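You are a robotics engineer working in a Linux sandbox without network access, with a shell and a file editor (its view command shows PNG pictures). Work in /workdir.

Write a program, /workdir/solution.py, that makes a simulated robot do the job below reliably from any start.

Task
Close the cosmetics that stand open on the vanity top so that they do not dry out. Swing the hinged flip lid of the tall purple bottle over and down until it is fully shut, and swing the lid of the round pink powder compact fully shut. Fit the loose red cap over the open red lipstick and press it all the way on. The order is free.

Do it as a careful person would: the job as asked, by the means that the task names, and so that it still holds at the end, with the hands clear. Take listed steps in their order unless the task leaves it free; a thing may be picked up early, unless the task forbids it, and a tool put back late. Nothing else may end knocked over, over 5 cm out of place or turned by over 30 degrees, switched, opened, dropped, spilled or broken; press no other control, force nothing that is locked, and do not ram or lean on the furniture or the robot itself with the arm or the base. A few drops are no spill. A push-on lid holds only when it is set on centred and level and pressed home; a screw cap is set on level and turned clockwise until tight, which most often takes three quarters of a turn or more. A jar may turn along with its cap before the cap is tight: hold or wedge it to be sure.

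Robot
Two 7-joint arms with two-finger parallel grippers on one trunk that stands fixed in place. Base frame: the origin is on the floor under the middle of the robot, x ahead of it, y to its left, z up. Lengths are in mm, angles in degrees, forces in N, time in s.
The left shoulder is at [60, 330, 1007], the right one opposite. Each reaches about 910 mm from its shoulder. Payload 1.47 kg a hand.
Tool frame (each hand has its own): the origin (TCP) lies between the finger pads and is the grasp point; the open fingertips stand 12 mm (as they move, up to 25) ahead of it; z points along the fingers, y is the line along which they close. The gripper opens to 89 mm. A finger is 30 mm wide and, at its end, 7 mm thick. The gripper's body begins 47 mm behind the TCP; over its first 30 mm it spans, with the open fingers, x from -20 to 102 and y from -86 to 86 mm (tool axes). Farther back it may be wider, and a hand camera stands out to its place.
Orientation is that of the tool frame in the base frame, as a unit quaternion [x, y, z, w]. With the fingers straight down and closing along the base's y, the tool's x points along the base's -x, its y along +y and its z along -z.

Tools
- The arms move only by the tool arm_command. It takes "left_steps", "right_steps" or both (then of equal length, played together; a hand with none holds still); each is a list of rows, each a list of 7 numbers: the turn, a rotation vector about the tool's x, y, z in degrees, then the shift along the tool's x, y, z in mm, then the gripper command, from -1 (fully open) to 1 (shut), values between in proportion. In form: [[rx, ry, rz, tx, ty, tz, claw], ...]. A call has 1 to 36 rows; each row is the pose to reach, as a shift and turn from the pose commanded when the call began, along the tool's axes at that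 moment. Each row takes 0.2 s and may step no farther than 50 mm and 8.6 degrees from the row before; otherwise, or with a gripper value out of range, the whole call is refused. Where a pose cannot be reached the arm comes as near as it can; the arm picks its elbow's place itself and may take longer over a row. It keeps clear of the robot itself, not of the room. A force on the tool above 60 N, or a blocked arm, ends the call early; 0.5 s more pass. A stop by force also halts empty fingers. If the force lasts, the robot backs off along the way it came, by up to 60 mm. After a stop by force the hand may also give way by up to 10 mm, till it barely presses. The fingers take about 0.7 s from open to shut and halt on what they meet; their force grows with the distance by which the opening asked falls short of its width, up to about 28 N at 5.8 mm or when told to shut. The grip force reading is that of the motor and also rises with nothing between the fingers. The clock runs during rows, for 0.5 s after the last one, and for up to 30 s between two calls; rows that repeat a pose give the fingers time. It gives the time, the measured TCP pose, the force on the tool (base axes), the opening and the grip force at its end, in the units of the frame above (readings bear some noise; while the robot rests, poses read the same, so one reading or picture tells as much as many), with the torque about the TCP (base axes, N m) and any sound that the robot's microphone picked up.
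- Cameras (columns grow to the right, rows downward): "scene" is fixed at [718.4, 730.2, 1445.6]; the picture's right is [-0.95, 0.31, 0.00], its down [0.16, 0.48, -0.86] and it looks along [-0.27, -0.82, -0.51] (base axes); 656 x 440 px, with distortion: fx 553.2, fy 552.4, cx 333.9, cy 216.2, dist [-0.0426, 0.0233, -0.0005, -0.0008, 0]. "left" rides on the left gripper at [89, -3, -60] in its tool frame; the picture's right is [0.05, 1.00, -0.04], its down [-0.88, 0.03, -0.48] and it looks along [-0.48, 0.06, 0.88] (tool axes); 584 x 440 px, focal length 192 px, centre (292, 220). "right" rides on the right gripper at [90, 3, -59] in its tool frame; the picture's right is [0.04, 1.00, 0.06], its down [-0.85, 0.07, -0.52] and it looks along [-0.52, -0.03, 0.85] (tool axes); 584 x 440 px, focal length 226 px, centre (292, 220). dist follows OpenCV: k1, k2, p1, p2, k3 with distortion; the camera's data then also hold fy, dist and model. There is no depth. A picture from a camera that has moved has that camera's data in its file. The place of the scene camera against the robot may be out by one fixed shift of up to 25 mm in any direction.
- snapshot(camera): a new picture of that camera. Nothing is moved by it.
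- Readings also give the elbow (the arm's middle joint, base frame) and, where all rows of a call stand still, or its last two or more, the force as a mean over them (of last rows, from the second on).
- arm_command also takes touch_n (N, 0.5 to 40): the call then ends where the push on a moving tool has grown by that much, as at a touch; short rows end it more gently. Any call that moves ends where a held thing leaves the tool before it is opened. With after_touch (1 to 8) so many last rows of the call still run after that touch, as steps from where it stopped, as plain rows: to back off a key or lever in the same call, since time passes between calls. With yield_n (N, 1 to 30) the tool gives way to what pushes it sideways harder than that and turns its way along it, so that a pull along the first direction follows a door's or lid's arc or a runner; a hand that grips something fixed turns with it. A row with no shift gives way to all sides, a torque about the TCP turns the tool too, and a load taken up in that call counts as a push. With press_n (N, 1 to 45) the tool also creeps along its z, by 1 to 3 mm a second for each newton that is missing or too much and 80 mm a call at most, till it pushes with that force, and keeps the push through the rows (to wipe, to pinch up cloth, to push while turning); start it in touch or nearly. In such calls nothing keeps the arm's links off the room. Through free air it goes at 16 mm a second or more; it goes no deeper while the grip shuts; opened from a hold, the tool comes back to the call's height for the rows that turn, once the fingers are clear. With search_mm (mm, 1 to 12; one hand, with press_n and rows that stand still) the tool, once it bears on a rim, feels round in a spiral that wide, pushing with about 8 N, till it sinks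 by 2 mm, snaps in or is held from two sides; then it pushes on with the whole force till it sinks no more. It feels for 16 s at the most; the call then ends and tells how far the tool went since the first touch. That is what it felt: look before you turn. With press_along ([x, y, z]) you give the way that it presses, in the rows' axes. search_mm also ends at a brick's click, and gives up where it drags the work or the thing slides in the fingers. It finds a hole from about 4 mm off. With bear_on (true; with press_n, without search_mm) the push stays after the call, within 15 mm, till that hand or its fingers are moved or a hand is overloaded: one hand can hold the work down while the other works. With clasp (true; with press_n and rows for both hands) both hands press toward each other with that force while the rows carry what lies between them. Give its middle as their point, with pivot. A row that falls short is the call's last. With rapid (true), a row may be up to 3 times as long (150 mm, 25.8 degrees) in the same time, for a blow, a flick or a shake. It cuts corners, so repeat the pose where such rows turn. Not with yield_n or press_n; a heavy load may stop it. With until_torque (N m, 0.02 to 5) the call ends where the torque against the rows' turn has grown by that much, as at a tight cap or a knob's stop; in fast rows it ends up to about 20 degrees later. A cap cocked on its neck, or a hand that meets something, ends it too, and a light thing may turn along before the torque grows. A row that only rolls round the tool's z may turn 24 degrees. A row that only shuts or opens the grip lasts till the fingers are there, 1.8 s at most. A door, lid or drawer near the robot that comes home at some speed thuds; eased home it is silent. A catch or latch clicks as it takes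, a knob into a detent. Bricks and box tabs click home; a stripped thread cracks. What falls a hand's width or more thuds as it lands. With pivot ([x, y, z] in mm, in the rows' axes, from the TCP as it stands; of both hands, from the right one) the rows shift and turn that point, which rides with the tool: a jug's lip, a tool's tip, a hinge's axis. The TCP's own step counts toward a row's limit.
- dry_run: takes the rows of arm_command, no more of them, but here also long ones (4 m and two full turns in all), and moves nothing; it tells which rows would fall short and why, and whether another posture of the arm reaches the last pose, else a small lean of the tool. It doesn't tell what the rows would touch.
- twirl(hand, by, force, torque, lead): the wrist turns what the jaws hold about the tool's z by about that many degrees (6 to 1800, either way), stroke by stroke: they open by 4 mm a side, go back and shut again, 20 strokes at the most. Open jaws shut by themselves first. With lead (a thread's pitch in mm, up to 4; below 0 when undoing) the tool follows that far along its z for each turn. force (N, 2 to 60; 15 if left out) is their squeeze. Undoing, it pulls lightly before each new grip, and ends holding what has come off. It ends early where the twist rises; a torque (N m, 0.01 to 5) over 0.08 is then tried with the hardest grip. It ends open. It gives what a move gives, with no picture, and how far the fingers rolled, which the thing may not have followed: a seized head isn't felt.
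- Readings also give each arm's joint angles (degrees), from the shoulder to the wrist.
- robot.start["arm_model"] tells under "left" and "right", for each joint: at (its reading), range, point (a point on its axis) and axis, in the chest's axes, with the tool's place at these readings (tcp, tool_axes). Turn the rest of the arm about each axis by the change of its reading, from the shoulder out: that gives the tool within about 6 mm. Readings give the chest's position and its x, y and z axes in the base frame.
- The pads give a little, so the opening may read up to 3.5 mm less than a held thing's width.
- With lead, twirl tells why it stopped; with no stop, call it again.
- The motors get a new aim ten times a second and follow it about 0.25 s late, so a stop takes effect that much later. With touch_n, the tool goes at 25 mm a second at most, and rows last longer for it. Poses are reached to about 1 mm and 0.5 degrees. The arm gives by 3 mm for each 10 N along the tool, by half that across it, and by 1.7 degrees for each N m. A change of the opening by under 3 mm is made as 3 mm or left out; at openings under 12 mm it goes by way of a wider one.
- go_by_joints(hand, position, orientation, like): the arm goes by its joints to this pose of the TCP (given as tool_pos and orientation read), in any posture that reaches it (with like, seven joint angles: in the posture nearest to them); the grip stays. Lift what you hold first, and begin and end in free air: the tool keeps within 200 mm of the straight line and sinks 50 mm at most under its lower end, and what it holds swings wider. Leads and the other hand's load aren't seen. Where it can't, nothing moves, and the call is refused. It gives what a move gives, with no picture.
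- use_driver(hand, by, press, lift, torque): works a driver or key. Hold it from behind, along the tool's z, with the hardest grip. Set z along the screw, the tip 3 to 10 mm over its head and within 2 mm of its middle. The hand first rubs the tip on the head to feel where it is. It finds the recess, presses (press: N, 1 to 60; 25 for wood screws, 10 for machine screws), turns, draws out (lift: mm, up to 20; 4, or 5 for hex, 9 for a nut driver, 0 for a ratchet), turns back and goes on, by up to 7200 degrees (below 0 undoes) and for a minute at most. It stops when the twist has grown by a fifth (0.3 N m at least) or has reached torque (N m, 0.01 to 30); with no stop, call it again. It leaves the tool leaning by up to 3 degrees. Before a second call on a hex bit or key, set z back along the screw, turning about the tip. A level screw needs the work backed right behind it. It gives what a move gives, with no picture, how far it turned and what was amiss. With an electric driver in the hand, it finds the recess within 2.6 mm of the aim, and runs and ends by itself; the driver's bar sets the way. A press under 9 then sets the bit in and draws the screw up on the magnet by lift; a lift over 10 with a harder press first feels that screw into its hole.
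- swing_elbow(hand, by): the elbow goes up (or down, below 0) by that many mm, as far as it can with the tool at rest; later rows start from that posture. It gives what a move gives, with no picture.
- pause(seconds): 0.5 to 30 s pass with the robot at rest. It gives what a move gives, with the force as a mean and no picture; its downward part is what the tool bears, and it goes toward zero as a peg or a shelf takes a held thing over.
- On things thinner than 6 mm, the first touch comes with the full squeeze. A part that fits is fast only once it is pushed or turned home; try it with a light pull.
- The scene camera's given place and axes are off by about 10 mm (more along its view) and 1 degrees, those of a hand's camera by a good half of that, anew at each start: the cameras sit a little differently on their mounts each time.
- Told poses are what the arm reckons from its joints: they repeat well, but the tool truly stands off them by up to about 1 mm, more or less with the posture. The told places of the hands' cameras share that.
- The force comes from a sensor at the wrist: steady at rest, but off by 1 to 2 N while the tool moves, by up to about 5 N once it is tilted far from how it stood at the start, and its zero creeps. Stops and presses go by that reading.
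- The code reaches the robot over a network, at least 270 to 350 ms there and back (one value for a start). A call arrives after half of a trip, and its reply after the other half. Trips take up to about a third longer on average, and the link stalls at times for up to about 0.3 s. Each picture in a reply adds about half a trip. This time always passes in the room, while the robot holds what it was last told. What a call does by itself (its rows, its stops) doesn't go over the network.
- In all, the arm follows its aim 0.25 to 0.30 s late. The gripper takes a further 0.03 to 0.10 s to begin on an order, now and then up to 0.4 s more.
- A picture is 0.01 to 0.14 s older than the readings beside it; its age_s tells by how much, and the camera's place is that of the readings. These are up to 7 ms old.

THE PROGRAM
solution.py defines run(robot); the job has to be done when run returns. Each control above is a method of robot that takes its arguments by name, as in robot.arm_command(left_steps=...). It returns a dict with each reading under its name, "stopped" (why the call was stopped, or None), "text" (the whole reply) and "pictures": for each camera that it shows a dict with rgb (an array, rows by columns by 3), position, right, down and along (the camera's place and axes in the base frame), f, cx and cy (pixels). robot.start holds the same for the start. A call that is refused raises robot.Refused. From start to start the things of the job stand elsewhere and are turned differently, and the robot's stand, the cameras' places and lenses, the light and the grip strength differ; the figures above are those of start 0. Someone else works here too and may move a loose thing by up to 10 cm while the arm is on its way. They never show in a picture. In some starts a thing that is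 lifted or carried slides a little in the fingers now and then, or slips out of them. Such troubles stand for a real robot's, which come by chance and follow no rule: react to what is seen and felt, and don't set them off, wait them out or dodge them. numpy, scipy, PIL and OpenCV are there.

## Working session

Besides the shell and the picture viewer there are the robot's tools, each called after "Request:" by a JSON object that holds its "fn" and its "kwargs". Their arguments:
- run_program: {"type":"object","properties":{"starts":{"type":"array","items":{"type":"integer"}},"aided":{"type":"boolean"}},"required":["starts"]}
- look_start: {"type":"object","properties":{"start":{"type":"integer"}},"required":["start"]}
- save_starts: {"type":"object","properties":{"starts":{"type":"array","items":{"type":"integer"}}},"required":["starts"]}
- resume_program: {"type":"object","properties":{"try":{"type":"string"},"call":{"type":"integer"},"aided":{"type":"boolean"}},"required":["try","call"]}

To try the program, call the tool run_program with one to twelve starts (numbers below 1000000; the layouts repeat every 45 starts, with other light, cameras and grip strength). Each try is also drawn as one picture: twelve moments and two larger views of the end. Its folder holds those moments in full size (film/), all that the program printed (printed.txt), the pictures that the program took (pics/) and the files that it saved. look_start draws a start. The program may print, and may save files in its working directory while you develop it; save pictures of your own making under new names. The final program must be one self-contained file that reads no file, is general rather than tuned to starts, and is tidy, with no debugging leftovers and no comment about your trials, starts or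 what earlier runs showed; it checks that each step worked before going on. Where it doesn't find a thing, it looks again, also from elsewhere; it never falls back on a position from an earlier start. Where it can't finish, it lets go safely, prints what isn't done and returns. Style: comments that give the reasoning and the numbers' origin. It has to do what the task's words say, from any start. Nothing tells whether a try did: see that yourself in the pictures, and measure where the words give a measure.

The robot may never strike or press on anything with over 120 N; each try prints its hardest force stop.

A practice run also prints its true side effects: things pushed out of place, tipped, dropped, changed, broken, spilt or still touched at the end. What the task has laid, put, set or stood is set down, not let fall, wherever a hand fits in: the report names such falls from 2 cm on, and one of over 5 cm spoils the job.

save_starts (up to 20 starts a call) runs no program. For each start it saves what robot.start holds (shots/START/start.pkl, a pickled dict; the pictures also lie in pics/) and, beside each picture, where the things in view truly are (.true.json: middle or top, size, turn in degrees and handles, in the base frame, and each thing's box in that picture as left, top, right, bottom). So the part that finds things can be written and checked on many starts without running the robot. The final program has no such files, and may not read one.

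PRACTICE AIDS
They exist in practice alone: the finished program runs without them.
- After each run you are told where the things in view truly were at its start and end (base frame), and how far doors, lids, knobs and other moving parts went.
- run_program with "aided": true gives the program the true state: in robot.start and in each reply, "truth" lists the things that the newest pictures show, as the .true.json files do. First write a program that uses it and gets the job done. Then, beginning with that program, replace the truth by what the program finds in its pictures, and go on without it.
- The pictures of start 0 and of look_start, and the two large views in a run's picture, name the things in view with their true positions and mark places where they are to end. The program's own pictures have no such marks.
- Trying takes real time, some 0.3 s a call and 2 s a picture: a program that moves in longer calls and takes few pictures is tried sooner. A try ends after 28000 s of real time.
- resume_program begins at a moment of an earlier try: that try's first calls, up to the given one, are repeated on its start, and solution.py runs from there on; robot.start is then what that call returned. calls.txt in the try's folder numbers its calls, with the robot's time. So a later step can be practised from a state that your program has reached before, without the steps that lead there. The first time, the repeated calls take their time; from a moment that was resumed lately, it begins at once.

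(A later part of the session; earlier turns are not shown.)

```bash
cd /workdir && cat src/b_vision.py
```

```text
# ---------------------------------------------------------------- pictures

def sample(image, pixels):
    """The image's values at fractional pixels of any shape; zero outside the picture."""
    flat = pixels.reshape(-1, 2).astype(np.float32)
    block = np.resize(flat, (len(flat) // 256 + 1, 256, 2))  # remap limits a map's sides
    values = cv2.remap(image, block, None, cv2.INTER_LINEAR)
    return values.reshape(-1, *image.shape[2:])[:len(flat)].reshape(pixels.shape[:-1] + image.shape[2:])


def colour_maps(rgb):
    """How well each pixel suits each thing's colour, from -1 (not) to 1 (surely).

    Log ratios of the channels don't depend on brightness. They are taken against the
    picture's bright parts, the sink and the marble, which removes the colour cast. White and
    tan both have a magenta value near 0; the compact has 0.25 to 0.6, the bottle about 1.
    """
    r, g, b = np.moveaxis(np.log(cv2.GaussianBlur(rgb, (0, 0), 0.7) + 8), -1, 0)
    unclipped = rgb.max(-1) < 248
    bright = unclipped & (g >= np.percentile(g[unclipped], 70))
    red, blue = r - g, b - g
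    magenta = red + 0.85 * blue
    magenta -= np.median(magenta[bright])
    bluer = blue - np.median(blue[bright])
    red -= np.percentile(red[bright], 20)
    blue -= np.percentile(blue[bright], 80)

    def all_of(*margins):
        return np.clip(np.min(margins, 0), -1, 1).astype(np.float32)

    pink = all_of((magenta - 0.1) / 0.06, (0.9 - red) / 0.15, (red - blue + 0.08) / 0.06, (r - np.log(70)) / 0.2)
    # Where red is overexposed, pink is merely bluer than tan. If green is overexposed too
    # it may as well be white, so it counts for little.
    washed = all_of((r - np.log(250)) / 0.03, (bluer - 0.1) / 0.05, (0.9 - red) / 0.15,
                    np.maximum((np.log(258) - g) / 0.12, 0.2))
    any_red = all_of((magenta - 0.25) / 0.12, (red - 0.3) / 0.1, (0.45 * red - blue) / 0.1)
    return {"purple": all_of((blue - 0.2) / 0.1, (red - 0.05) / 0.1, (blue - red + 0.05) / 0.1),
            "pink": np.maximum(pink, washed),
            "red": any_red,
            "deep red": all_of(any_red, np.maximum((red - 0.7) / 0.2, 0.4))}  # shaded pink is red too, but pale


class View:
    """One picture of the hand camera, with the place it was taken from."""

    def __init__(self, picture, arm, errors):
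        self.rgb = picture["rgb"].astype(np.float32)
        self.f = picture["f"]
        self.centre = np.array([picture["cx"], picture["cy"]]) - 0.5  # in array indices
        told = np.column_stack([picture["right"], picture["down"], picture["along"]])
        self.told = np.array(picture["position"], float), Rotation.from_matrix(told).as_matrix()
        self.pose, self.twists = arm.pose, arm.twists
        self.correct(errors)
        self.free = self.beside_hand(arm.opening)
        self.colours = colour_maps(self.rgb)
        # The blue channel best tells white sink from tan marble, and marble from floor.
        self.light = self.rgb[..., 2] / float(np.percentile(self.rgb[..., 2], 95) + 1)

    def correct(self, errors):
        """Correct the told place by a turn and a shift on the mount, and for the joints' offsets."""
        mounted = self.told[0] + self.told[1] @ errors[3:6], self.told[1] @ rotation(errors[:3])
        self.origin, self.axes = twisted(mounted, errors[6:] @ self.twists)

    def project(self, points):
        local = (points - self.origin) @ self.axes
        return local[..., :2] / np.maximum(local[..., 2:], 5.0) * self.f + self.centre

    def hull(self, points):
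        """The outline of a convex solid: its pixels and the indices of the points on it."""
        pixels = self.project(points)
        order = cv2.convexHull(pixels.astype(np.float32), returnPoints=False)[:, 0]
        return pixels[order], order

    def paint(self, image, points, value, corner=0):
        outline = np.round((self.hull(points)[0] - corner) * 16).astype(np.int32)
        cv2.fillConvexPoly(image, outline, value, shift=4)

    def hide(self, points, margin):
        """Leave a solid, with a margin in pixels, out of what the picture is taken to show."""
        mask = np.zeros(self.free.shape, np.uint8)
        self.paint(mask, points, 1)
        self.free = self.free * (1 - cv2.dilate(mask, np.ones((2 * margin + 1,) * 2, np.uint8)))

    def without(self, things):
        """The same picture with these things left out."""
        view = copy.copy(self)
        for thing in things:
            for points, _ in thing.parts():
                view.hide(points, 2)
        return view

    def beside_hand(self, opening):
        """1 where the picture shows the room, 0 on the hand."""
        position, axes = self.pose
        hand = np.zeros(self.rgb.shape[:2], np.uint8)
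        for box in hand_boxes(opening)[:11]:
            self.paint(hand, corners(*box) @ axes.T + position, 1)
        # Black beside the boxes is finger too. A cap in the hand's shadow is as dark, but red.
        red, green, blue = np.moveaxis(cv2.blur(self.rgb, (3, 3)), -1, 0)
        hand |= cv2.dilate(hand, np.ones((25, 25), np.uint8)) & (np.maximum(red, blue) < 62) & (red < 1.6 * green + 8)
        return 1 - cv2.dilate(hand, np.ones((5, 5), np.uint8)).astype(np.float32)


class Camera:
    """Takes the pictures, and learns from them how the camera truly sits on its mount and by
    how much the joints' readings are off.

    Two rays to the same feature of the room must meet. The errors are those that make them
    do so over all pairs of pictures.
    """
    # The stated errors of a hand camera; 0.15 degrees at a joint make the tool's stated 1 mm.
    SPREAD = np.r_[[0.6] * 3, [6] * 3, [0.15] * 5]

    def __init__(self, arm):
        self.arm = arm
        self.errors = np.zeros(len(self.SPREAD))
        self.views, self.features, self.pairs = [], [], []
        self.sift = cv2.SIFT_create(1200, contrastThreshold=0.015)

    def look(self):
        self.arm.settle()
        view = View(self.arm.call("snapshot", camera="left")["pictures"]["left"], self.arm, self.errors)
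        # Twenty pictures pin the errors down as well as the readings' precision allows.
        if len(self.views) < 20 and self.match(view) and self.pairs:
            self.errors = least_squares(self.misfit, self.errors, loss="cauchy", x_scale=self.SPREAD, max_nfev=20).x
            self.misfit(self.errors)
            self.arm.offsets = self.errors[6:]
        return view

    def misfit(self, errors):
        """Put all pictures right by these errors; gives what is then left, in units of its spread."""
        for view in self.views:
            view.correct(errors)
        return np.concatenate([self.misses(*pair) / 0.3 for pair in self.pairs] + [errors / self.SPREAD / 2])

    def match(self, view):
        """Pair this picture's features with those of the last few; False if it has too few."""
        grey = cv2.cvtColor(view.rgb.astype(np.uint8), cv2.COLOR_RGB2GRAY)
        points, looks = self.sift.detectAndCompute(grey, view.free.astype(np.uint8))
        if len(points) < 20:
            return False
        pixels = np.array([p.pt for p in points]) - 0.25  # SIFT's upscaling shifts them so
        rays = np.c_[(pixels - view.centre) / view.f, np.ones(len(pixels))]
        looks = np.sqrt(looks / looks.sum(1, keepdims=True))
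        for old, (old_rays, old_looks) in zip(self.views[-5:], self.features[-5:]):
            unlike = np.sqrt(np.maximum(2 - 2 * looks @ old_looks.T, 0))
            best, second = np.partition(unlike, 1, axis=1)[:, :2].T
            a, b = rays[best < 0.8 * second], old_rays[unlike.argmin(1)[best < 0.8 * second]]
            if np.linalg.norm(view.origin - old.origin) > 20 and len(a):
                # What stays put in the picture belongs to the hand.
                good = (abs(self.misses(view, a, old, b)) < 6) & (abs(a - b).max(1) > 0.02)
                self.pairs.append((view, a[good], old, b[good]))
        self.views.append(view)
        self.features.append((rays, looks))
        return True

    @staticmethod
    def misses(one, rays, other, other_rays):
        """By how many pixels the paired rays of two pictures miss each other (the Sampson distance)."""
        essential = one.axes.T @ np.cross(other.origin - one.origin, other.axes.T).T
        lines, other_lines = other_rays @ essential.T, rays @ essential
        return one.f * (rays * lines).sum(1) / np.linalg.norm(np.c_[lines[:, :2], other_lines[:, :2]], axis=1)


# ---------------------------------------------------------------- the vanity

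class Vanity:
    """The vanity top, found by its front and right edges and by the rim of its sink.

    Its own axes start at the front right corner: x to the back, y to the left, z up. The
    furniture's sizes were measured in pictures.
    """
    DEPTH, WIDTH = 549, 934
    SINK, SINK_RADII = np.array([263, 493]), np.array([205, 262])

    def __init__(self, x, y, z, yaw):
        self.origin, self.yaw, self.axes = np.array([x, y, z]), yaw, rotation(UP * yaw)

    def to_base(self, points):
        return np.asarray(points) @ self.axes.T + self.origin

    def is_under(self, point):
        x, y, _ = (point - self.origin) @ self.axes
        return 0 < x < self.DEPTH and 0 < y < self.WIDTH

    @classmethod
    def edge_pairs(cls, gap):
        """Points that far to the lighter and to the darker side of the top's edges."""
        a = np.arange(0, 360, 5)
        circle = np.c_[cos(a), sin(a)]
        front, right = np.arange(10, 800, 12), np.arange(10, 400, 8)
        points = np.vstack([cls.SINK + cls.SINK_RADII * circle, np.c_[0 * front, front], np.c_[right, 0 * right]])
        lighter = np.vstack([-unit(circle / cls.SINK_RADII), [[1, 0]] * len(front), [[0, 1]] * len(right)])
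        return np.pad([points + gap * lighter, points - gap * lighter], ((0, 0), (0, 0), (0, 1)))

    @classmethod
    def find(cls, views):
        """Slide the outline over plan views at all counter heights, then refine; None if absent."""
        cell, half = 10, 85
        x, y = np.meshgrid(np.arange(-400, 1400, cell), np.arange(-800, 1700, cell), indexing="ij")
        candidates = []
        for z in range(760, 901, 20):
            plan = np.dstack([x, y, np.full(x.shape, z)])
            pixels = [v.project(plan) for v in views]
            seen = np.array([sample(v.free, p) for v, p in zip(views, pixels)])
            light = np.array([np.maximum(sample(v.light, p), 0.25) for v, p in zip(views, pixels)])
            light = ((seen * light).sum(0) + 0.005) / (seen.sum(0) + 0.01)
            for yaw in range(-90, 91, 3):
                cells = np.round(cls.edge_pairs(12) @ rotation(UP * yaw).T / cell).astype(int) + half
                kernel = np.zeros((2 * half + 1,) * 2, np.float32)
                np.add.at(kernel, (cells[..., 0], cells[..., 1]), [[1], [-1]])
                score = cv2.filter2D(light, -1, kernel, borderType=cv2.BORDER_REPLICATE)
                candidates.append(cls(x.flat[score.argmax()], y.flat[score.argmax()], z, yaw))
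        candidates.sort(key=lambda rough: -rough.contrast(views, 12))
        vanity = max((rough.refined(views) for rough in candidates[:3]), key=lambda fine: fine.contrast(views, 3))
        return vanity if vanity.contrast(views, 6) > 0.3 else None

    def contrast(self, views, gap):
        """Near 1 if the pictures are lighter on the right side of every edge, near 0 by chance."""
        points, total, count = self.to_base(self.edge_pairs(gap)), 0, 50
        for view in views:
            pixels = view.project(points)
            seen, (lighter, darker) = sample(view.free, pixels).min(0), sample(view.light, pixels)
            total, count = total + seen @ np.tanh((lighter - darker) / 0.2), count + seen.sum()
        return total / count

    def refined(self, views, height=None):
        """The best fit close by, at the given height if that is known."""
        def placed(p):
            return Vanity(p[0], p[1], p[2] if height is None else height, p[3])

        place = np.r_[self.origin, self.yaw]
        for gap in (12, 6, 3):
            simplex = place + gap * np.vstack([np.zeros(4), np.diag([1, 1, 1, 0.15])])
            place = minimize(lambda p: -placed(p).contrast(views, gap), place, method="Nelder-Mead",
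                             options={"initial_simplex": simplex, "xatol": 0.2, "maxfev": 200}).x
        return placed(place)

    def solids(self, inset):
        """The top and what stands round the work, as (middle, axes, half sizes, corner radius).
        The surroundings' boxes have some 10 mm to spare, of which the inset is taken off."""
        around = np.array([
            ((88, 126), (-64, -26), (-800, 352)),  # towel rack, front post
            ((448, 486), (-64, -26), (-800, 352)),  # towel rack, back post
            ((110, 464), (-69, -22), (-800, 292)),  # towel
            ((275, self.DEPTH), (120, 260), (-20, 172)),  # room for the short pump bottle
            ((378, self.DEPTH), (35, 185), (-20, 217)),  # room for the lotion
            ((392, self.DEPTH), (185, 345), (-20, 230)),  # room for the soap
            ((290, self.DEPTH), (410, 580), (-20, 150)),  # tap
            ((330, self.DEPTH), (600, self.WIDTH), (-20, 450)),  # vase, tumbler and bottles
            ((self.DEPTH - 20, 800), (-300, 1200), (-20, 1200)),  # mirror and wall
        ]) + [inset, -inset]
        boxes = [((0, self.DEPTH), (0, self.WIDTH), (-800, 0)), *around]
        return [(self.to_base(np.mean(b, 1)), self.axes, np.ptp(b, axis=1) / 2, 0) for b in boxes] + [
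            (self.to_base([*self.SINK, 0]), self.axes, np.r_[self.SINK_RADII, 12], 205)]  # sink's rim


# ---------------------------------------------------------------- the things

def inside(outline, pixels, margin=0.0):
    """Which pixels lie in a convex outline that is grown by the margin."""
    side = np.roll(outline, -1, 0) - outline
    outward = unit(side[:, ::-1] * [1, -1] + 1e-9)
    return (pixels @ outward.T - (outline * outward).sum(1)).max(1) < margin


class Thing:
    """A model made of convex parts, each in the thing's colour or not, and its fitted state.

    The state is the foot's x, y and z, a heading, an angle (of the lid, or of leaning) and a
    size in percent over the sizes below, which were measured in close pictures.
    """
    name = colour = search_colour = None
    rules_out = ()  # things that can't be there as well as this one
    SPREAD = np.array([10, 10, 2, 15, 15, 0.5])  # how far a fit may plausibly change the state

    def __init__(self, foot, heading=0.0, angle=0.0, size=0.0):
        self.state = np.array([*foot, heading, angle, size], float)

    foot = property(lambda self: self.state[:3].copy())
    spot = foot  # the point of the top that its middle is over
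    heading = property(lambda self: self.state[3])
    angle = property(lambda self: self.state[4])
    scale = property(lambda self: 1 + self.state[5] / 100)

    def shape(self, angle):
        """The parts in the thing's own axes, as (points, has the thing's colour)."""
        raise NotImplementedError

    def parts(self, state=None):
        state = self.state if state is None else state
        axes = rotation(UP * state[3]) * (1 + state[5] / 100)
        return [(points @ axes.T + state[:3], coloured) for points, coloured in self.shape(state[4])]

    def solid(self, middle, half_sizes, lean=0.0):
        """A box with fully rounded upright corners, which serves for cylinders too."""
        half_sizes = np.array(half_sizes) * self.scale
        return middle, rotation(UP * self.heading) @ rotation([0, lean, 0]), half_sizes, min(half_sizes[:2])

    @staticmethod
    def far_to_near(parts, view):
        return np.argsort([-np.linalg.norm(points.mean(0) - view.origin) for points, _ in parts])

    def evidence(self, view, others=()):
        """The colour map's values wherever this picture should show the thing's colour."""
        parts = self.parts()
        pixels = view.project(np.vstack([points for points, _ in parts]))
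        low = np.maximum(pixels.min(0), 0).astype(int)
        high = np.minimum(pixels.max(0) + 2, view.free.shape[::-1]).astype(int)
        if (high <= low).any():
            return np.zeros(0)
        mask = np.zeros((high - low)[::-1], np.uint8)
        for k in self.far_to_near(parts, view):
            view.paint(mask, parts[k][0], int(parts[k][1]), low)
        for other in others:
            for points, _ in other.parts():
                view.paint(mask, points, 0, low)
        window = np.s_[low[1]:high[1], low[0]:high[0]]
        return view.colours[self.colour][window][mask * view.free[window] > 0]

    def is_missing(self, view, others):
        """Whether its place is in plain sight, yet holds next to none of its colour."""
        points = np.vstack([points for points, _ in self.parts()])
        if sample(view.free, view.project(points)).mean() < 0.7:
            return False
        seen = self.evidence(view, others)
        return len(seen) > 80 and (seen > 0).mean() < 0.15

    def score(self, views):
        """The area in square mm by which right colour outweighs wrong, with an allowance for glints."""
        return sum((self.evidence(v) + 0.25).sum() * (np.linalg.norm(v.origin - self.spot) / v.f) ** 2 for v in views)

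    def borders(self, view, others):
        """Spots where the picture should show the colour end: each lies between two of the
        model's points, by a share, and has a normal that points away from the colour."""
        parts = self.parts()
        first = np.cumsum([0] + [len(points) for points, _ in parts])
        hulls = [view.hull(points) for points, _ in parts]
        foreign = [view.hull(points)[0] for other in others for points, _ in other.parts()]
        order, out = list(self.far_to_near(parts, view)), []
        for rank, k in enumerate(order):
            outline, index = hulls[k]
            side = np.roll(outline, -1, 0) - outline
            run = np.r_[0, np.cumsum(np.linalg.norm(side, axis=1))]
            spots = np.interp(np.arange(0, run[-1], max(1.5, run[-1] / 80)), run, np.arange(len(run)))
            edge = np.minimum(spots.astype(int), len(side) - 1)
            share = spots - edge
            pixels, normals = outline[edge] + side[edge] * share[:, None], unit(side[edge, ::-1] * [1, -1] + 1e-9)
            behind = np.zeros(len(pixels), bool)
            for j in order[:rank]:
                behind[inside(hulls[j][0], pixels + 1.5 * normals)] = parts[j][1]
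            keep = (behind != parts[k][1]) & (sample(view.free, pixels + normals) > 0.99)
            for cover in [hulls[j][0] for j in order[rank + 1:]] + foreign:
                keep &= ~inside(cover, pixels, 1.5)
            ends = first[k] + np.c_[index[edge], np.roll(index, -1)[edge]]
            out.append((ends[keep], share[keep], normals[keep] * (1 if parts[k][1] else -1)))
        return [np.concatenate(column) for column in zip(*out)]

    @classmethod
    def measure(cls, view, pixels, normals, reach):
        """How far along each normal the colour truly ends, and where it clearly does."""
        along = np.arange(-reach - 2, reach + 2.1, 0.5)
        line = pixels[:, None] + normals[:, None] * along[:, None]
        suits = sample(view.colours[cls.colour], line)
        drop = sum(suits[:, 4 - k:len(along) - 4 - k] - suits[:, 4 + k:len(along) - 4 + k] for k in (1, 2, 3, 4)) / 4
        rough = along[4:-4][(drop - 0.3 * abs(along[4:-4]) / reach).argmax(1)]
        # Colour is blurrier than brightness, so the steepest change close by gives the exact spot.
        change = np.linalg.norm(np.gradient(sample(view.rgb, line), axis=1), axis=2)
        weight = change ** 3 * np.exp(-((along - rough[:, None]) / 2) ** 4) + 1e-9
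        return weight @ along / weight.sum(1), drop.max(1) > 0.6

    def fit(self, views, others=(), spread=None, reaches=(6, 4, 2, 2)):
        """Move the model's outlines onto the pictures'; gives the share that then agrees."""
        spread = self.SPREAD if spread is None else np.maximum(spread, 1e-4)
        start, change = self.state.copy(), np.zeros(7)

        def pixels_of(points, view, ends, share):
            pair = view.project(points[ends])
            return pair[:, 0] + (pair[:, 1] - pair[:, 0]) * share[:, None]

        def errors(change):
            # The seventh unknown, in half pixels, takes up what blur adds all round an outline.
            points = np.vstack([p for p, _ in self.parts(start + change[:6] * spread)])
            return np.concatenate([((pixels_of(points, view, ends, share) - seen) * normals).sum(1)
                                   for view, ends, share, normals, seen in marks]) + change[6] / 2

        def misfit(change):
            # Far misses are damped. Neighbouring spots err alike, so ten count as one.
            slack = reach / 5
            return np.r_[np.arctan(errors(change) / slack / 2) * 2 / np.sqrt(10), change]

        for reach in reaches:
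            marks, expected = [], 0
            points = np.vstack([p for p, _ in self.parts()])
            for view in views:
                ends, share, normals = self.borders(view, others)
                if len(ends):
                    pixels = pixels_of(points, view, ends, share)
                    offset, clear = self.measure(view, pixels, normals, reach)
                    seen = pixels + normals * offset[:, None]
                    marks.append((view, ends[clear], share[clear], normals[clear], seen[clear]))
                    expected += len(ends)
            if expected < 10:
                return 0.0
            change = least_squares(misfit, change, max_nfev=15).x
            self.state = start + change[:6] * spread
        return (abs(errors(change)) < 1.2).sum() / expected

    @classmethod
    def guesses(cls, foot):
        """The states worth trying at a spot where the colour was seen."""
        return [cls(foot)]

    def twins(self, views):
        """Things of this kind and size on the same spot: for each angle the one that suits the
        pictures best, and the best of them first."""
        twins, best = self.guesses(self.spot), {}
        for twin in twins:
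            twin.state[5] = self.state[5]
        for twin in sorted(twins, key=lambda twin: -twin.score(views)):
            best.setdefault(twin.angle, twin)
        return list(best.values())

    @classmethod
    def spots(cls, views, vanity, others):
        """The few spots of the top above which the pictures show most of this colour."""
        x, y = np.meshgrid(np.arange(0, vanity.DEPTH - 30, 4), np.arange(0, vanity.WIDTH, 4))
        feet, views = vanity.to_base(np.dstack([x, y, 0 * x])), [view.without(others) for view in views]
        votes = cls.votes(lambda height: sum(
            sample(np.maximum(v.colours[cls.search_colour], 0) * v.free, v.project(feet + UP * height)) for v in views))
        out = []
        while len(out) < 4 and votes.max() > 0.07 * len(views):
            out.append(feet.reshape(-1, 3)[votes.argmax()])
            votes[np.linalg.norm(feet - out[-1], axis=2) < 22] = 0
        return out


class Lidded(Thing):
    """A thing with a round lid. Its heading points from its middle to the hinge."""
    HINGE = RADIUS = LENGTH = THICKNESS = HALF_BODY = PUSH_AT = ANGLES = BODY = LID = None

    def shape(self, angle):
        swing = rotation([0, max(angle, -2), 0])  # a fit may overshoot a little, but not into the body
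        return self.BODY + [((points - self.HINGE) @ swing.T + self.HINGE, c) for points, c in self.LID]

    def lid_frame(self, angle):
        """The hinge's place, the way from it along the lid, and the lid's outer normal."""
        back = level(self.heading)
        hinge = self.foot + (back * self.HINGE[0] + UP * self.HINGE[2]) * self.scale
        return hinge, UP * sin(angle) - back * cos(angle), back * sin(angle) + UP * cos(angle)

    def solids(self):
        """The body and the lid."""
        hinge, along, normal = self.lid_frame(self.angle)
        middle = hinge + (along * self.LENGTH + normal * self.THICKNESS) / 2 * self.scale
        return [self.solid(self.foot + UP * self.HALF_BODY[2] * self.scale, self.HALF_BODY),
                self.solid(middle, (self.LENGTH / 2, self.RADIUS, self.THICKNESS / 2), self.angle)]

    @classmethod
    def guesses(cls, foot):
        return [cls(foot, heading, angle) for heading in range(0, 360, 12) for angle in cls.ANGLES]


class Bottle(Lidded):
    name, colour, search_colour = "bottle", "purple", "purple"
    HINGE, HALF_BODY = np.array([16.5, 0, 178]), (23, 37, 89)
    RADIUS, LENGTH, THICKNESS = 16.2, 37, 6.8  # the lid; its length takes in the thumb tab
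    PUSH_AT = 33  # from the hinge: the root of the tab, which is still above the bottle's foot
    NECK = 170  # the height of the middle of the collar that bears the lid
    ANGLES = (0, 40, 80, 115, 135)
    BODY = [(np.vstack([rings((36, 2), (36, 137), (26.5, 155)) * [0.625, 1, 1], rings((13, 160))]), True),
            (rings((RADIUS, 161), (RADIUS, 178)), True)]
    LID = [(rings((RADIUS, 178.6), (RADIUS, 184.8)), True), (corners((-21, -14), (-5, 5), (181, 184.8)), True)]

    @staticmethod
    def votes(seen_at):
        return cv2.GaussianBlur(seen_at(10) + seen_at(140) + 2 * seen_at(170), (0, 0), 2) / 4


class Compact(Lidded):
    name, colour, search_colour = "compact", "pink", "pink"
    HINGE, HALF_BODY = np.array([36.2, 0, 10.3]), (36, 36, 5)
    RADIUS, LENGTH, THICKNESS = 36, 72, 7.5
    PUSH_AT = 66  # from the hinge: as far out as the fingertips surely stay on the lid
    ANGLES = (0, 25, 50, 75, 95, 112)
    SPREAD = np.array([10, 10, 2, 15, 15, 3.0])
    BODY = [(rings((34, 0), (36, 3), (36, 8.5), (34, 10)), True), (rings((29.3, 10.2)), False)]  # pan, powder
    LID = [(rings((34, 10.4), (36, 12), (36, 14.5), (34, 17.6)), True), (rings((30, 10.2)), False)]  # shell, mirror

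    @staticmethod
    def votes(seen_at):
        radius = 4 * np.hypot(*np.mgrid[-12:13, -12:13])
        rim, around = abs(radius - 33) < 3.5, abs(radius - 45) < 3.5
        return cv2.filter2D(seen_at(10), -1, rim / rim.sum() - 0.5 * around / around.sum())


class Lipstick(Thing):
    name, colour, search_colour = "lipstick", "red", "deep red"
    rules_out = ("capped lipstick",)
    RADIUS, SEAT, RIM, HEIGHT = 10.1, 29, 45.5, 66  # the cap's seat, the gold sleeve's rim, the tip
    PARTS = [(rings((RADIUS, 0), (RADIUS, SEAT)), True), (rings((6, SEAT), (6, RIM)), False),
             (rings((5.5, RIM), (4.5, 58), (2.8, 63), (1.5, HEIGHT)), True)]

    def shape(self, angle):
        return self.PARTS

    def solids(self):
        return [self.solid(self.foot + UP * top / 2 * self.scale, (radius, radius, top / 2))
                for radius, top in ((self.RADIUS, self.SEAT), (7, self.HEIGHT))]

    @staticmethod
    def votes(seen_at):
        return cv2.GaussianBlur(seen_at(8) + seen_at(16), (0, 0), 1.2) / 2


class Cap(Thing):
    """The lipstick's cap. Its foot is the middle of its mouth; it leans toward its heading."""
    name, colour, search_colour = "cap", "red", "deep red"
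    rules_out = ("capped lipstick",)
    RADIUS, HEIGHT = 10.3, 43
    SPREAD = np.array([10, 10, 2, 15, 1, 0.5])
    TUBE = rings((RADIUS, 0), (RADIUS, HEIGHT))

    def shape(self, angle):
        return [(self.TUBE @ rotation([0, angle, 0]).T, True)]

    @property
    def axis(self):
        return level(self.heading) * sin(self.angle) + UP * cos(self.angle)

    lying = property(lambda self: self.angle > 45)
    middle = property(lambda self: self.foot + self.axis * self.HEIGHT / 2)
    spot = property(lambda self: self.middle - UP * self.RADIUS if self.lying else self.foot)

    def solids(self):
        return [self.solid(self.middle, (self.RADIUS, self.RADIUS, self.HEIGHT / 2), self.angle)]

    @classmethod
    def lying_on(cls, spot, heading):
        return cls(spot + UP * cls.RADIUS - level(heading) * cls.HEIGHT / 2, heading, 90)

    @classmethod
    def guesses(cls, foot):
        """It stands on its mouth or, after a fall, lies on its side."""
        return [cls(foot)] + [cls.lying_on(foot + level(heading) * along, heading)
                              for heading in range(0, 180, 15) for along in (-10, 0, 10)]


class Capped(Thing):
    """The lipstick with its cap on. In place of an angle it has the gap left under the cap."""
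    name, colour, search_colour = "capped lipstick", "red", "deep red"
    rules_out = ("lipstick", "cap")
    gap = Thing.angle

    def shape(self, gap):
        return [Lipstick.PARTS[0], (Cap.TUBE + UP * (Lipstick.SEAT + max(gap, -2)), True)]

    @property
    def top(self):
        return self.foot + UP * (Lipstick.SEAT + self.gap + Cap.HEIGHT)

    def solids(self):
        return [self.solid((self.foot + self.top) / 2, (Cap.RADIUS, Cap.RADIUS, (self.top - self.foot)[2] / 2))]

    @classmethod
    def guesses(cls, foot):
        return [cls(foot, angle=gap) for gap in (0, Lipstick.RIM - Lipstick.SEAT)]
```

```bash
cd /workdir && cat src/d_worker.py
```

```text
# ---------------------------------------------------------------- looking and getting about

# One way to do a step: the hand's poses for it, and those that the arm must be able to go on to.
Plan = collections.namedtuple("Plan", "cost poses note sequel", defaults=[None, []])
AS_EXPECTED = 1.15  # a shut lid looks much alike all round, so in doubt a thing is as it was expected


def merit(thing, views, agreement):
    """Outline and coloured area count together: a shut lid's outline also suits the open pan."""
    return agreement ** 2 * thing.score(views)


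def recognise(views, vanity, found, expected):
    """Add the things that the pictures show on the vanity to those found, by name."""
    for kinds in ((Bottle,), (Compact,), (Lipstick, Cap, Capped)):
        candidates = [(AS_EXPECTED, copy.deepcopy(thing)) for thing in expected if isinstance(thing, kinds)]
        wanted = [kind for kind in kinds if not found.keys() & {kind.name, *kind.rules_out}]
        for foot, kind in itertools.product(kinds[0].spots(views, vanity, found.values()), wanted):
            rough = kind(foot).twins(views)[0]
            if rough.fit(views, found.values(), reaches=(6, 4)) > 0.25:
                candidates += [(1, twin) for twin in rough.twins(views)]
        ranked = []
        for favour, thing in candidates:
            agreement = thing.fit(views, found.values())
            if agreement > 0.42:
                ranked.append((favour * merit(thing, views, agreement), thing))
        for worth, thing in sorted(ranked, key=lambda pair: -pair[0]):
            taken = any(distances(thing.solids()[0][0], other.solids()) < 8 for other in found.values())
            if worth > 0 and not taken and not found.keys() & {thing.name, *thing.rules_out}:
                found[thing.name] = thing


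class Worker:
    """Knows where things stand and takes the left hand among them."""

    def __init__(self, robot):
        self.robot = robot
        self.arm = Arm(robot, "left")
        self.chain, self.camera = self.arm.chain, Camera(self.arm)
        self.ahead = heading_of(self.arm.pose[0] - SHOULDER)  # the hand starts out toward the work
        self.vanity = None
        self.things = {}
        self.caught = set()  # the things whose catch was heard or felt to take
        self.hold = None  # how the cap sits in the fingers while they have it
        self.slides = 0  # how often the cap was put down again for having slid
        self.wary = True  # whether one picture is enough to call a thing moved
        self.made_room = False  # whether the bottle was set aside
        self.daring = 0.0  # the share of the reserves of room and of reach that may be used up

    @property
    def load(self):
        return [self.hold.points] if self.hold else []

    def others(self, *these):
        return [thing for thing in self.things.values() if thing not in these]

    def solids(self, *without):
        return self.vanity.solids(8 * self.daring) + [s for thing in self.others(*without) for s in thing.solids()]

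    def cramped(self, trouble):
        """The setback for want of room; it lets the next try come closer to the limits."""
        self.daring = min(self.daring + 0.5, 1)
        return Setback(trouble)

    def lookout(self, radius=470, swing=0, turn=0, tilt=40):
        """A pose 240 mm above the shoulder, which is higher than all that stands on a vanity."""
        return SHOULDER + level(self.ahead + swing) * radius + UP * 240, tool_axes(self.ahead + turn, tilt)

    def unwind(self):
        """Go to the lookout in the natural posture, however the joints were wound up; True if done."""
        try:
            self.arm.go_by_joints(self.lookout(), self.chain.natural([self.lookout()])[0])
        except Setback:
            return False
        return True

    def find_vanity(self):
        """Swing the idle arm aside, and look round from above until the vanity is made out."""
        idle = Arm(self.robot, "right")
        idle.settle()
        with contextlib.suppress(Setback):  # part of the way may be enough
            idle.follow([(np.array([330.0, -470.0, 1290.0]), tool_axes(120, 0))], step=45)
        raised = [(np.r_[self.arm.pose[0][:2], 1280], self.arm.pose[1])]
        if self.arm.can_follow(raised):
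            self.arm.follow(raised)
        self.unwind()
        views = []
        for place in ((), (540, 12, -30, 40), (520, -12, 15, 25), (430, 25, 25, 30), (430, -25, -25, 30)):
            if self.arm.can_follow([self.lookout(*place)]):
                self.arm.follow([self.lookout(*place)])
                views.append(self.camera.look())
                self.vanity = Vanity.find(views) if len(views) >= 3 else None
                if self.vanity:
                    return
        raise Setback("the vanity was not found")

    def rated(self, plans, solids, opening, least=4.0):
        """The workable plans, those first that are roomy, in easy reach and kind to the wrist."""
        if not plans:
            return []
        costs, rooms = np.zeros(len(plans)), np.full(len(plans), 30.0)
        alive, joints = np.arange(len(plans)), self.chain.natural([plan.poses[0] for plan in plans])
        count = len(plans[0].poses)
        for k in sorted({1 % count, *np.linspace(0, count - 1, 8).round().astype(int)}):
            poses = [plans[i].poses[k] for i in alive]
            joints = self.chain.toward(joints, poses, 5)
            strain = self.chain.strain(joints, poses)
            room = np.minimum(self.chain.room(joints, solids), hand_room(poses, solids, opening, self.load))
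            awkward = (joints[:, 6] / 120) ** 2 + np.clip((25 - joints[:, 5]) / 30, 0, 1.5)  # twisted, bent back
            costs[alive] = np.maximum(costs[alive], np.maximum(strain, 0) ** 2 + awkward)
            rooms[alive] = np.minimum(rooms[alive], room)
            good = (strain <= 1 + self.daring / 10) & (room >= least)
            alive, joints = alive[good], joints[good]
            if not good.any():
                return []
        plans = [plans[i]._replace(cost=plans[i].cost + costs[i] + 30 / rooms[i]) for i in alive]
        return sorted(plans, key=lambda plan: plan.cost)

    def route(self, poses, margin):
        """The shortest of some simple ways to the first pose that is clear and leaves the arm
        able to follow the other poses; None if there is none."""
        start, goal, solids = self.arm.pose, poses[0], self.solids()
        hub = self.vanity.to_base([100, 230, 300])

        def ways_out(pose):
            over = UP * max(hub[2] - pose[0][2], 0)
            back = -unit(pose[1][:, 2] * [1, 1, 0] + 1e-6)
            aside = self.vanity.axes[:, 1]  # away from the towel rack
            return [[]] + [[shifted(pose, by)] for by in (
                UP * 60, UP * 60 + back * 60, UP * 60 + aside * 50, UP * 70 + back * 150,
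                over, over + back * 100, over + aside * 100)]

        def length(way):
            return np.linalg.norm(np.diff(stacked([start] + way)[0], axis=0), axis=1).sum()

        def roomy(path, room):
            # Keep the margin, or as much of it as can be gained since leaving a tight spot.
            gone = np.linalg.norm(stacked(path)[0][:, None] - [start[0], goal[0]], axis=2)
            return (room >= np.minimum((room[[0, -1]] - 2 + 0.1 * gone).min(1), margin)).all()

        middles = [[], [(hub, tool_axes(heading_of(hub - SHOULDER), 25))]]
        ways = [a + m + b + [goal] for a in ways_out(start) for m in middles for b in ways_out(goal)]
        failures = collections.Counter()
        for way in sorted(ways, key=length):
            # If the arm can't follow a few ways of one kind, it won't follow their likes either.
            kind = any(position is hub for position, _ in way)
            path = [start] + subdivide([start] + way, 15, 6)
            if failures[kind] >= 3 or not roomy(path, hand_room(path, solids, self.arm.opening, self.load)):
                continue
            whole = path + subdivide(poses, 15, 6)
            joints = self.chain.along(self.arm.joints, whole)
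            strain, room = self.chain.strain(joints, whole), self.chain.room(joints, solids)
            if (strain.max() <= max(strain[0], 1 + self.daring / 10) + 0.06 and room.min() >= min(room[0] - 1, 3)
                    and roomy(path, room[:len(path)]) and self.arm.can_follow(way + poses[1::3] + poses[-1:])):
                return way
            failures[kind] += 1
        return None

    def go_to_first(self, plans):
        """Go to the first pose of the first plan that there is a way to; gives it, or None."""
        for plan in plans[:12]:
            way = self.route(plan.poses + plan.sequel, 25) or self.route(plan.poses + plan.sequel, 10)
            if way:
                self.arm.follow([pose for pose in way for _ in range(2)])  # a repeat keeps the corner
                return plan
        return None

    def start_best(self, plans, solids, opening, least=4.0):
        """Go to the first pose of the best plan, by way of the lookout if need be; gives the plan."""
        if opening < self.arm.asked_opening:
            self.arm.set_opening(opening)
        plans = self.rated(plans, solids, opening, least)
        plan = self.go_to_first([plan for plan in plans if plan.cost < plans[0].cost + 1.5])
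        if plans and not plan:
            self.withdraw()
            plan = self.go_to_first(plans)
        if not plan:
            raise self.cramped("there is no clear way for the hand")
        return plan

    def withdraw(self):
        """Rise out of the work until a swing of the joints to the lookout is clear, and make it."""
        home, solids = self.chain.natural([self.lookout()])[0], self.solids()
        if abs(self.arm.joints - home).max() < 5:
            return
        start = self.arm.pose
        inward = unit((self.lookout()[0] - start[0]) * [1, 1, 0] + 1e-6)
        for height, back in itertools.product((300, 380, 230), (0, 60, 120, 200, 300)):
            pose = shifted(start, UP * max(self.vanity.origin[2] + height - start[0][2], 0) + inward * back)
            risen = self.chain.along(self.arm.joints, subdivide([self.arm.pose, pose], 30, 6))[-1]
            swing = np.linspace(risen, home, 20)
            points, _, axes = self.chain.place(swing)
            room = hand_room(list(zip(points[:, -1], axes)), solids, self.arm.opening, self.load)
            clear = min(*room, *self.chain.room(swing, solids)) > 50
            if clear and self.go_to_first([Plan(0, [pose])]) and self.unwind():
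                return
        if not self.go_to_first([Plan(0, [self.lookout()])]):
            # Nothing overhangs the vanity, so the hand may feel its way up, to try again from there.
            self.arm.follow([shifted(start, UP * 60 + inward * 20)], touch_n=6)
            raise self.cramped("there is no clear way back for the hand")
        self.unwind()

    def look(self):
        view = self.camera.look()
        if self.hold:
            view.hide(self.hold.points @ view.pose[1].T + view.pose[0], 7)
        return view

    def look_from(self, target, offset):
        """Take a picture of the target from an offset (outward, left, up), or from as near
        to that as the hand fits in."""
        ahead = heading_of(target - SHOULDER)
        view = self.camera.views[0]
        lens = (view.origin - view.pose[0]) @ view.pose[1]
        # The picture is free of the fingers round a spot 10 degrees above its middle.
        sight = view.pose[1].T @ view.axes @ [0, -sin(10), cos(10)]
        plans = []
        for outward, higher in ((0, 0), (-20, 40), (40, 30), (-50, 90), (80, 70), (0, 120), (-100, 160), (-180, 160)):
            eye = target + rotation(UP * ahead) @ (np.array(offset) + [outward, 0, higher])
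            for turn, tilt in itertools.product(range(-60, 61, 20), range(-5, 76, 10)):
                axes = tool_axes(ahead + turn, tilt)
                aside = np.degrees(np.linalg.norm(unit(target - eye) - axes @ sight))
                if aside < 28:
                    plans.append(Plan(np.hypot(outward, higher) / 40 + (aside / 25) ** 2, [(eye - axes @ lens, axes)]))
        self.start_best(plans, self.solids(), 0, least=25)
        return self.look()

    def survey(self):
        """Find all the things afresh, from more places while one is missing; True if any has moved."""
        rounds = (([210, 150, 70], [(-160, -20, 290), (-40, 130, 290), (-10, -30, 310)]),
                  ([130, 120, 0], [(-60, 60, 330), (-170, 90, 330), (-70, -60, 340)]),
                  ([200, 350, 0], [(-130, -60, 400), (-60, 120, 400), (0, -40, 420)]))
        found = {}
        for target, offsets in rounds:
            views = [self.look_from(self.vanity.to_base(target), offset) for offset in offsets]
            recognise(views, self.vanity, found, self.things.values())
            if len(found) + len(self.load) + (Capped.name in found) >= 4:
                break
        standing = [thing.foot[2] for thing in found.values() if thing.name != Cap.name]
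        if standing:
            self.vanity = self.vanity.refined(views, np.median(standing))
        before, self.things = self.things, found
        return found.keys() != before.keys() or any(
            np.linalg.norm(found[name].foot - before[name].foot) > 6 for name in found)

    def thing(self, kind):
        if kind.name not in self.things:
            raise Setback(f"the {kind.name} was not found")
        return self.things[kind.name]

    def check_places(self, view):
        """Someone else works here, and may have moved any of the things."""
        for thing in self.things.values():
            if self.wary and thing.is_missing(view, self.others(thing)):
                raise Moved(f"the {thing.name} has moved")

    def inspect(self, thing, height, offsets):
        """Refit a thing to close pictures, taken from these offsets to a point above its foot."""
        views = []
        for offset in offsets:
            views.append(self.look_from(thing.foot + UP * height, offset))
            self.check_places(views[-1])

        def refitted(model, favour=1):
            agreement = model.fit(views, self.others(thing), reaches=(10, 6, 3, 2, 2))
            return favour * merit(model, views, agreement), agreement, model.state

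        # Its twins compete, since a lid may have been mistaken from afar.
        fits = [refitted(thing, AS_EXPECTED), *map(refitted, thing.twins(views))]
        _, agreement, thing.state = max(fits, key=lambda fit: fit[0])
        if agreement < 0.5 and self.wary:
            raise Moved(f"the {thing.name} has moved")
        return views

    def confirm(self, thing):
        """Look once more just before touching a thing."""
        view = self.look()
        self.check_places(view)
        twin, others = copy.deepcopy(thing), self.others(thing)
        if self.wary and len(thing.borders(view, others)[0]) > 30:
            agreement = twin.fit([view], others, [10, 10, 0, 0, 0, 0], reaches=(10, 5, 2))
            if agreement < 0.35 or np.linalg.norm(twin.foot - thing.foot) > 3.5:
                raise Moved(f"the {thing.name} has moved")
        return view
```

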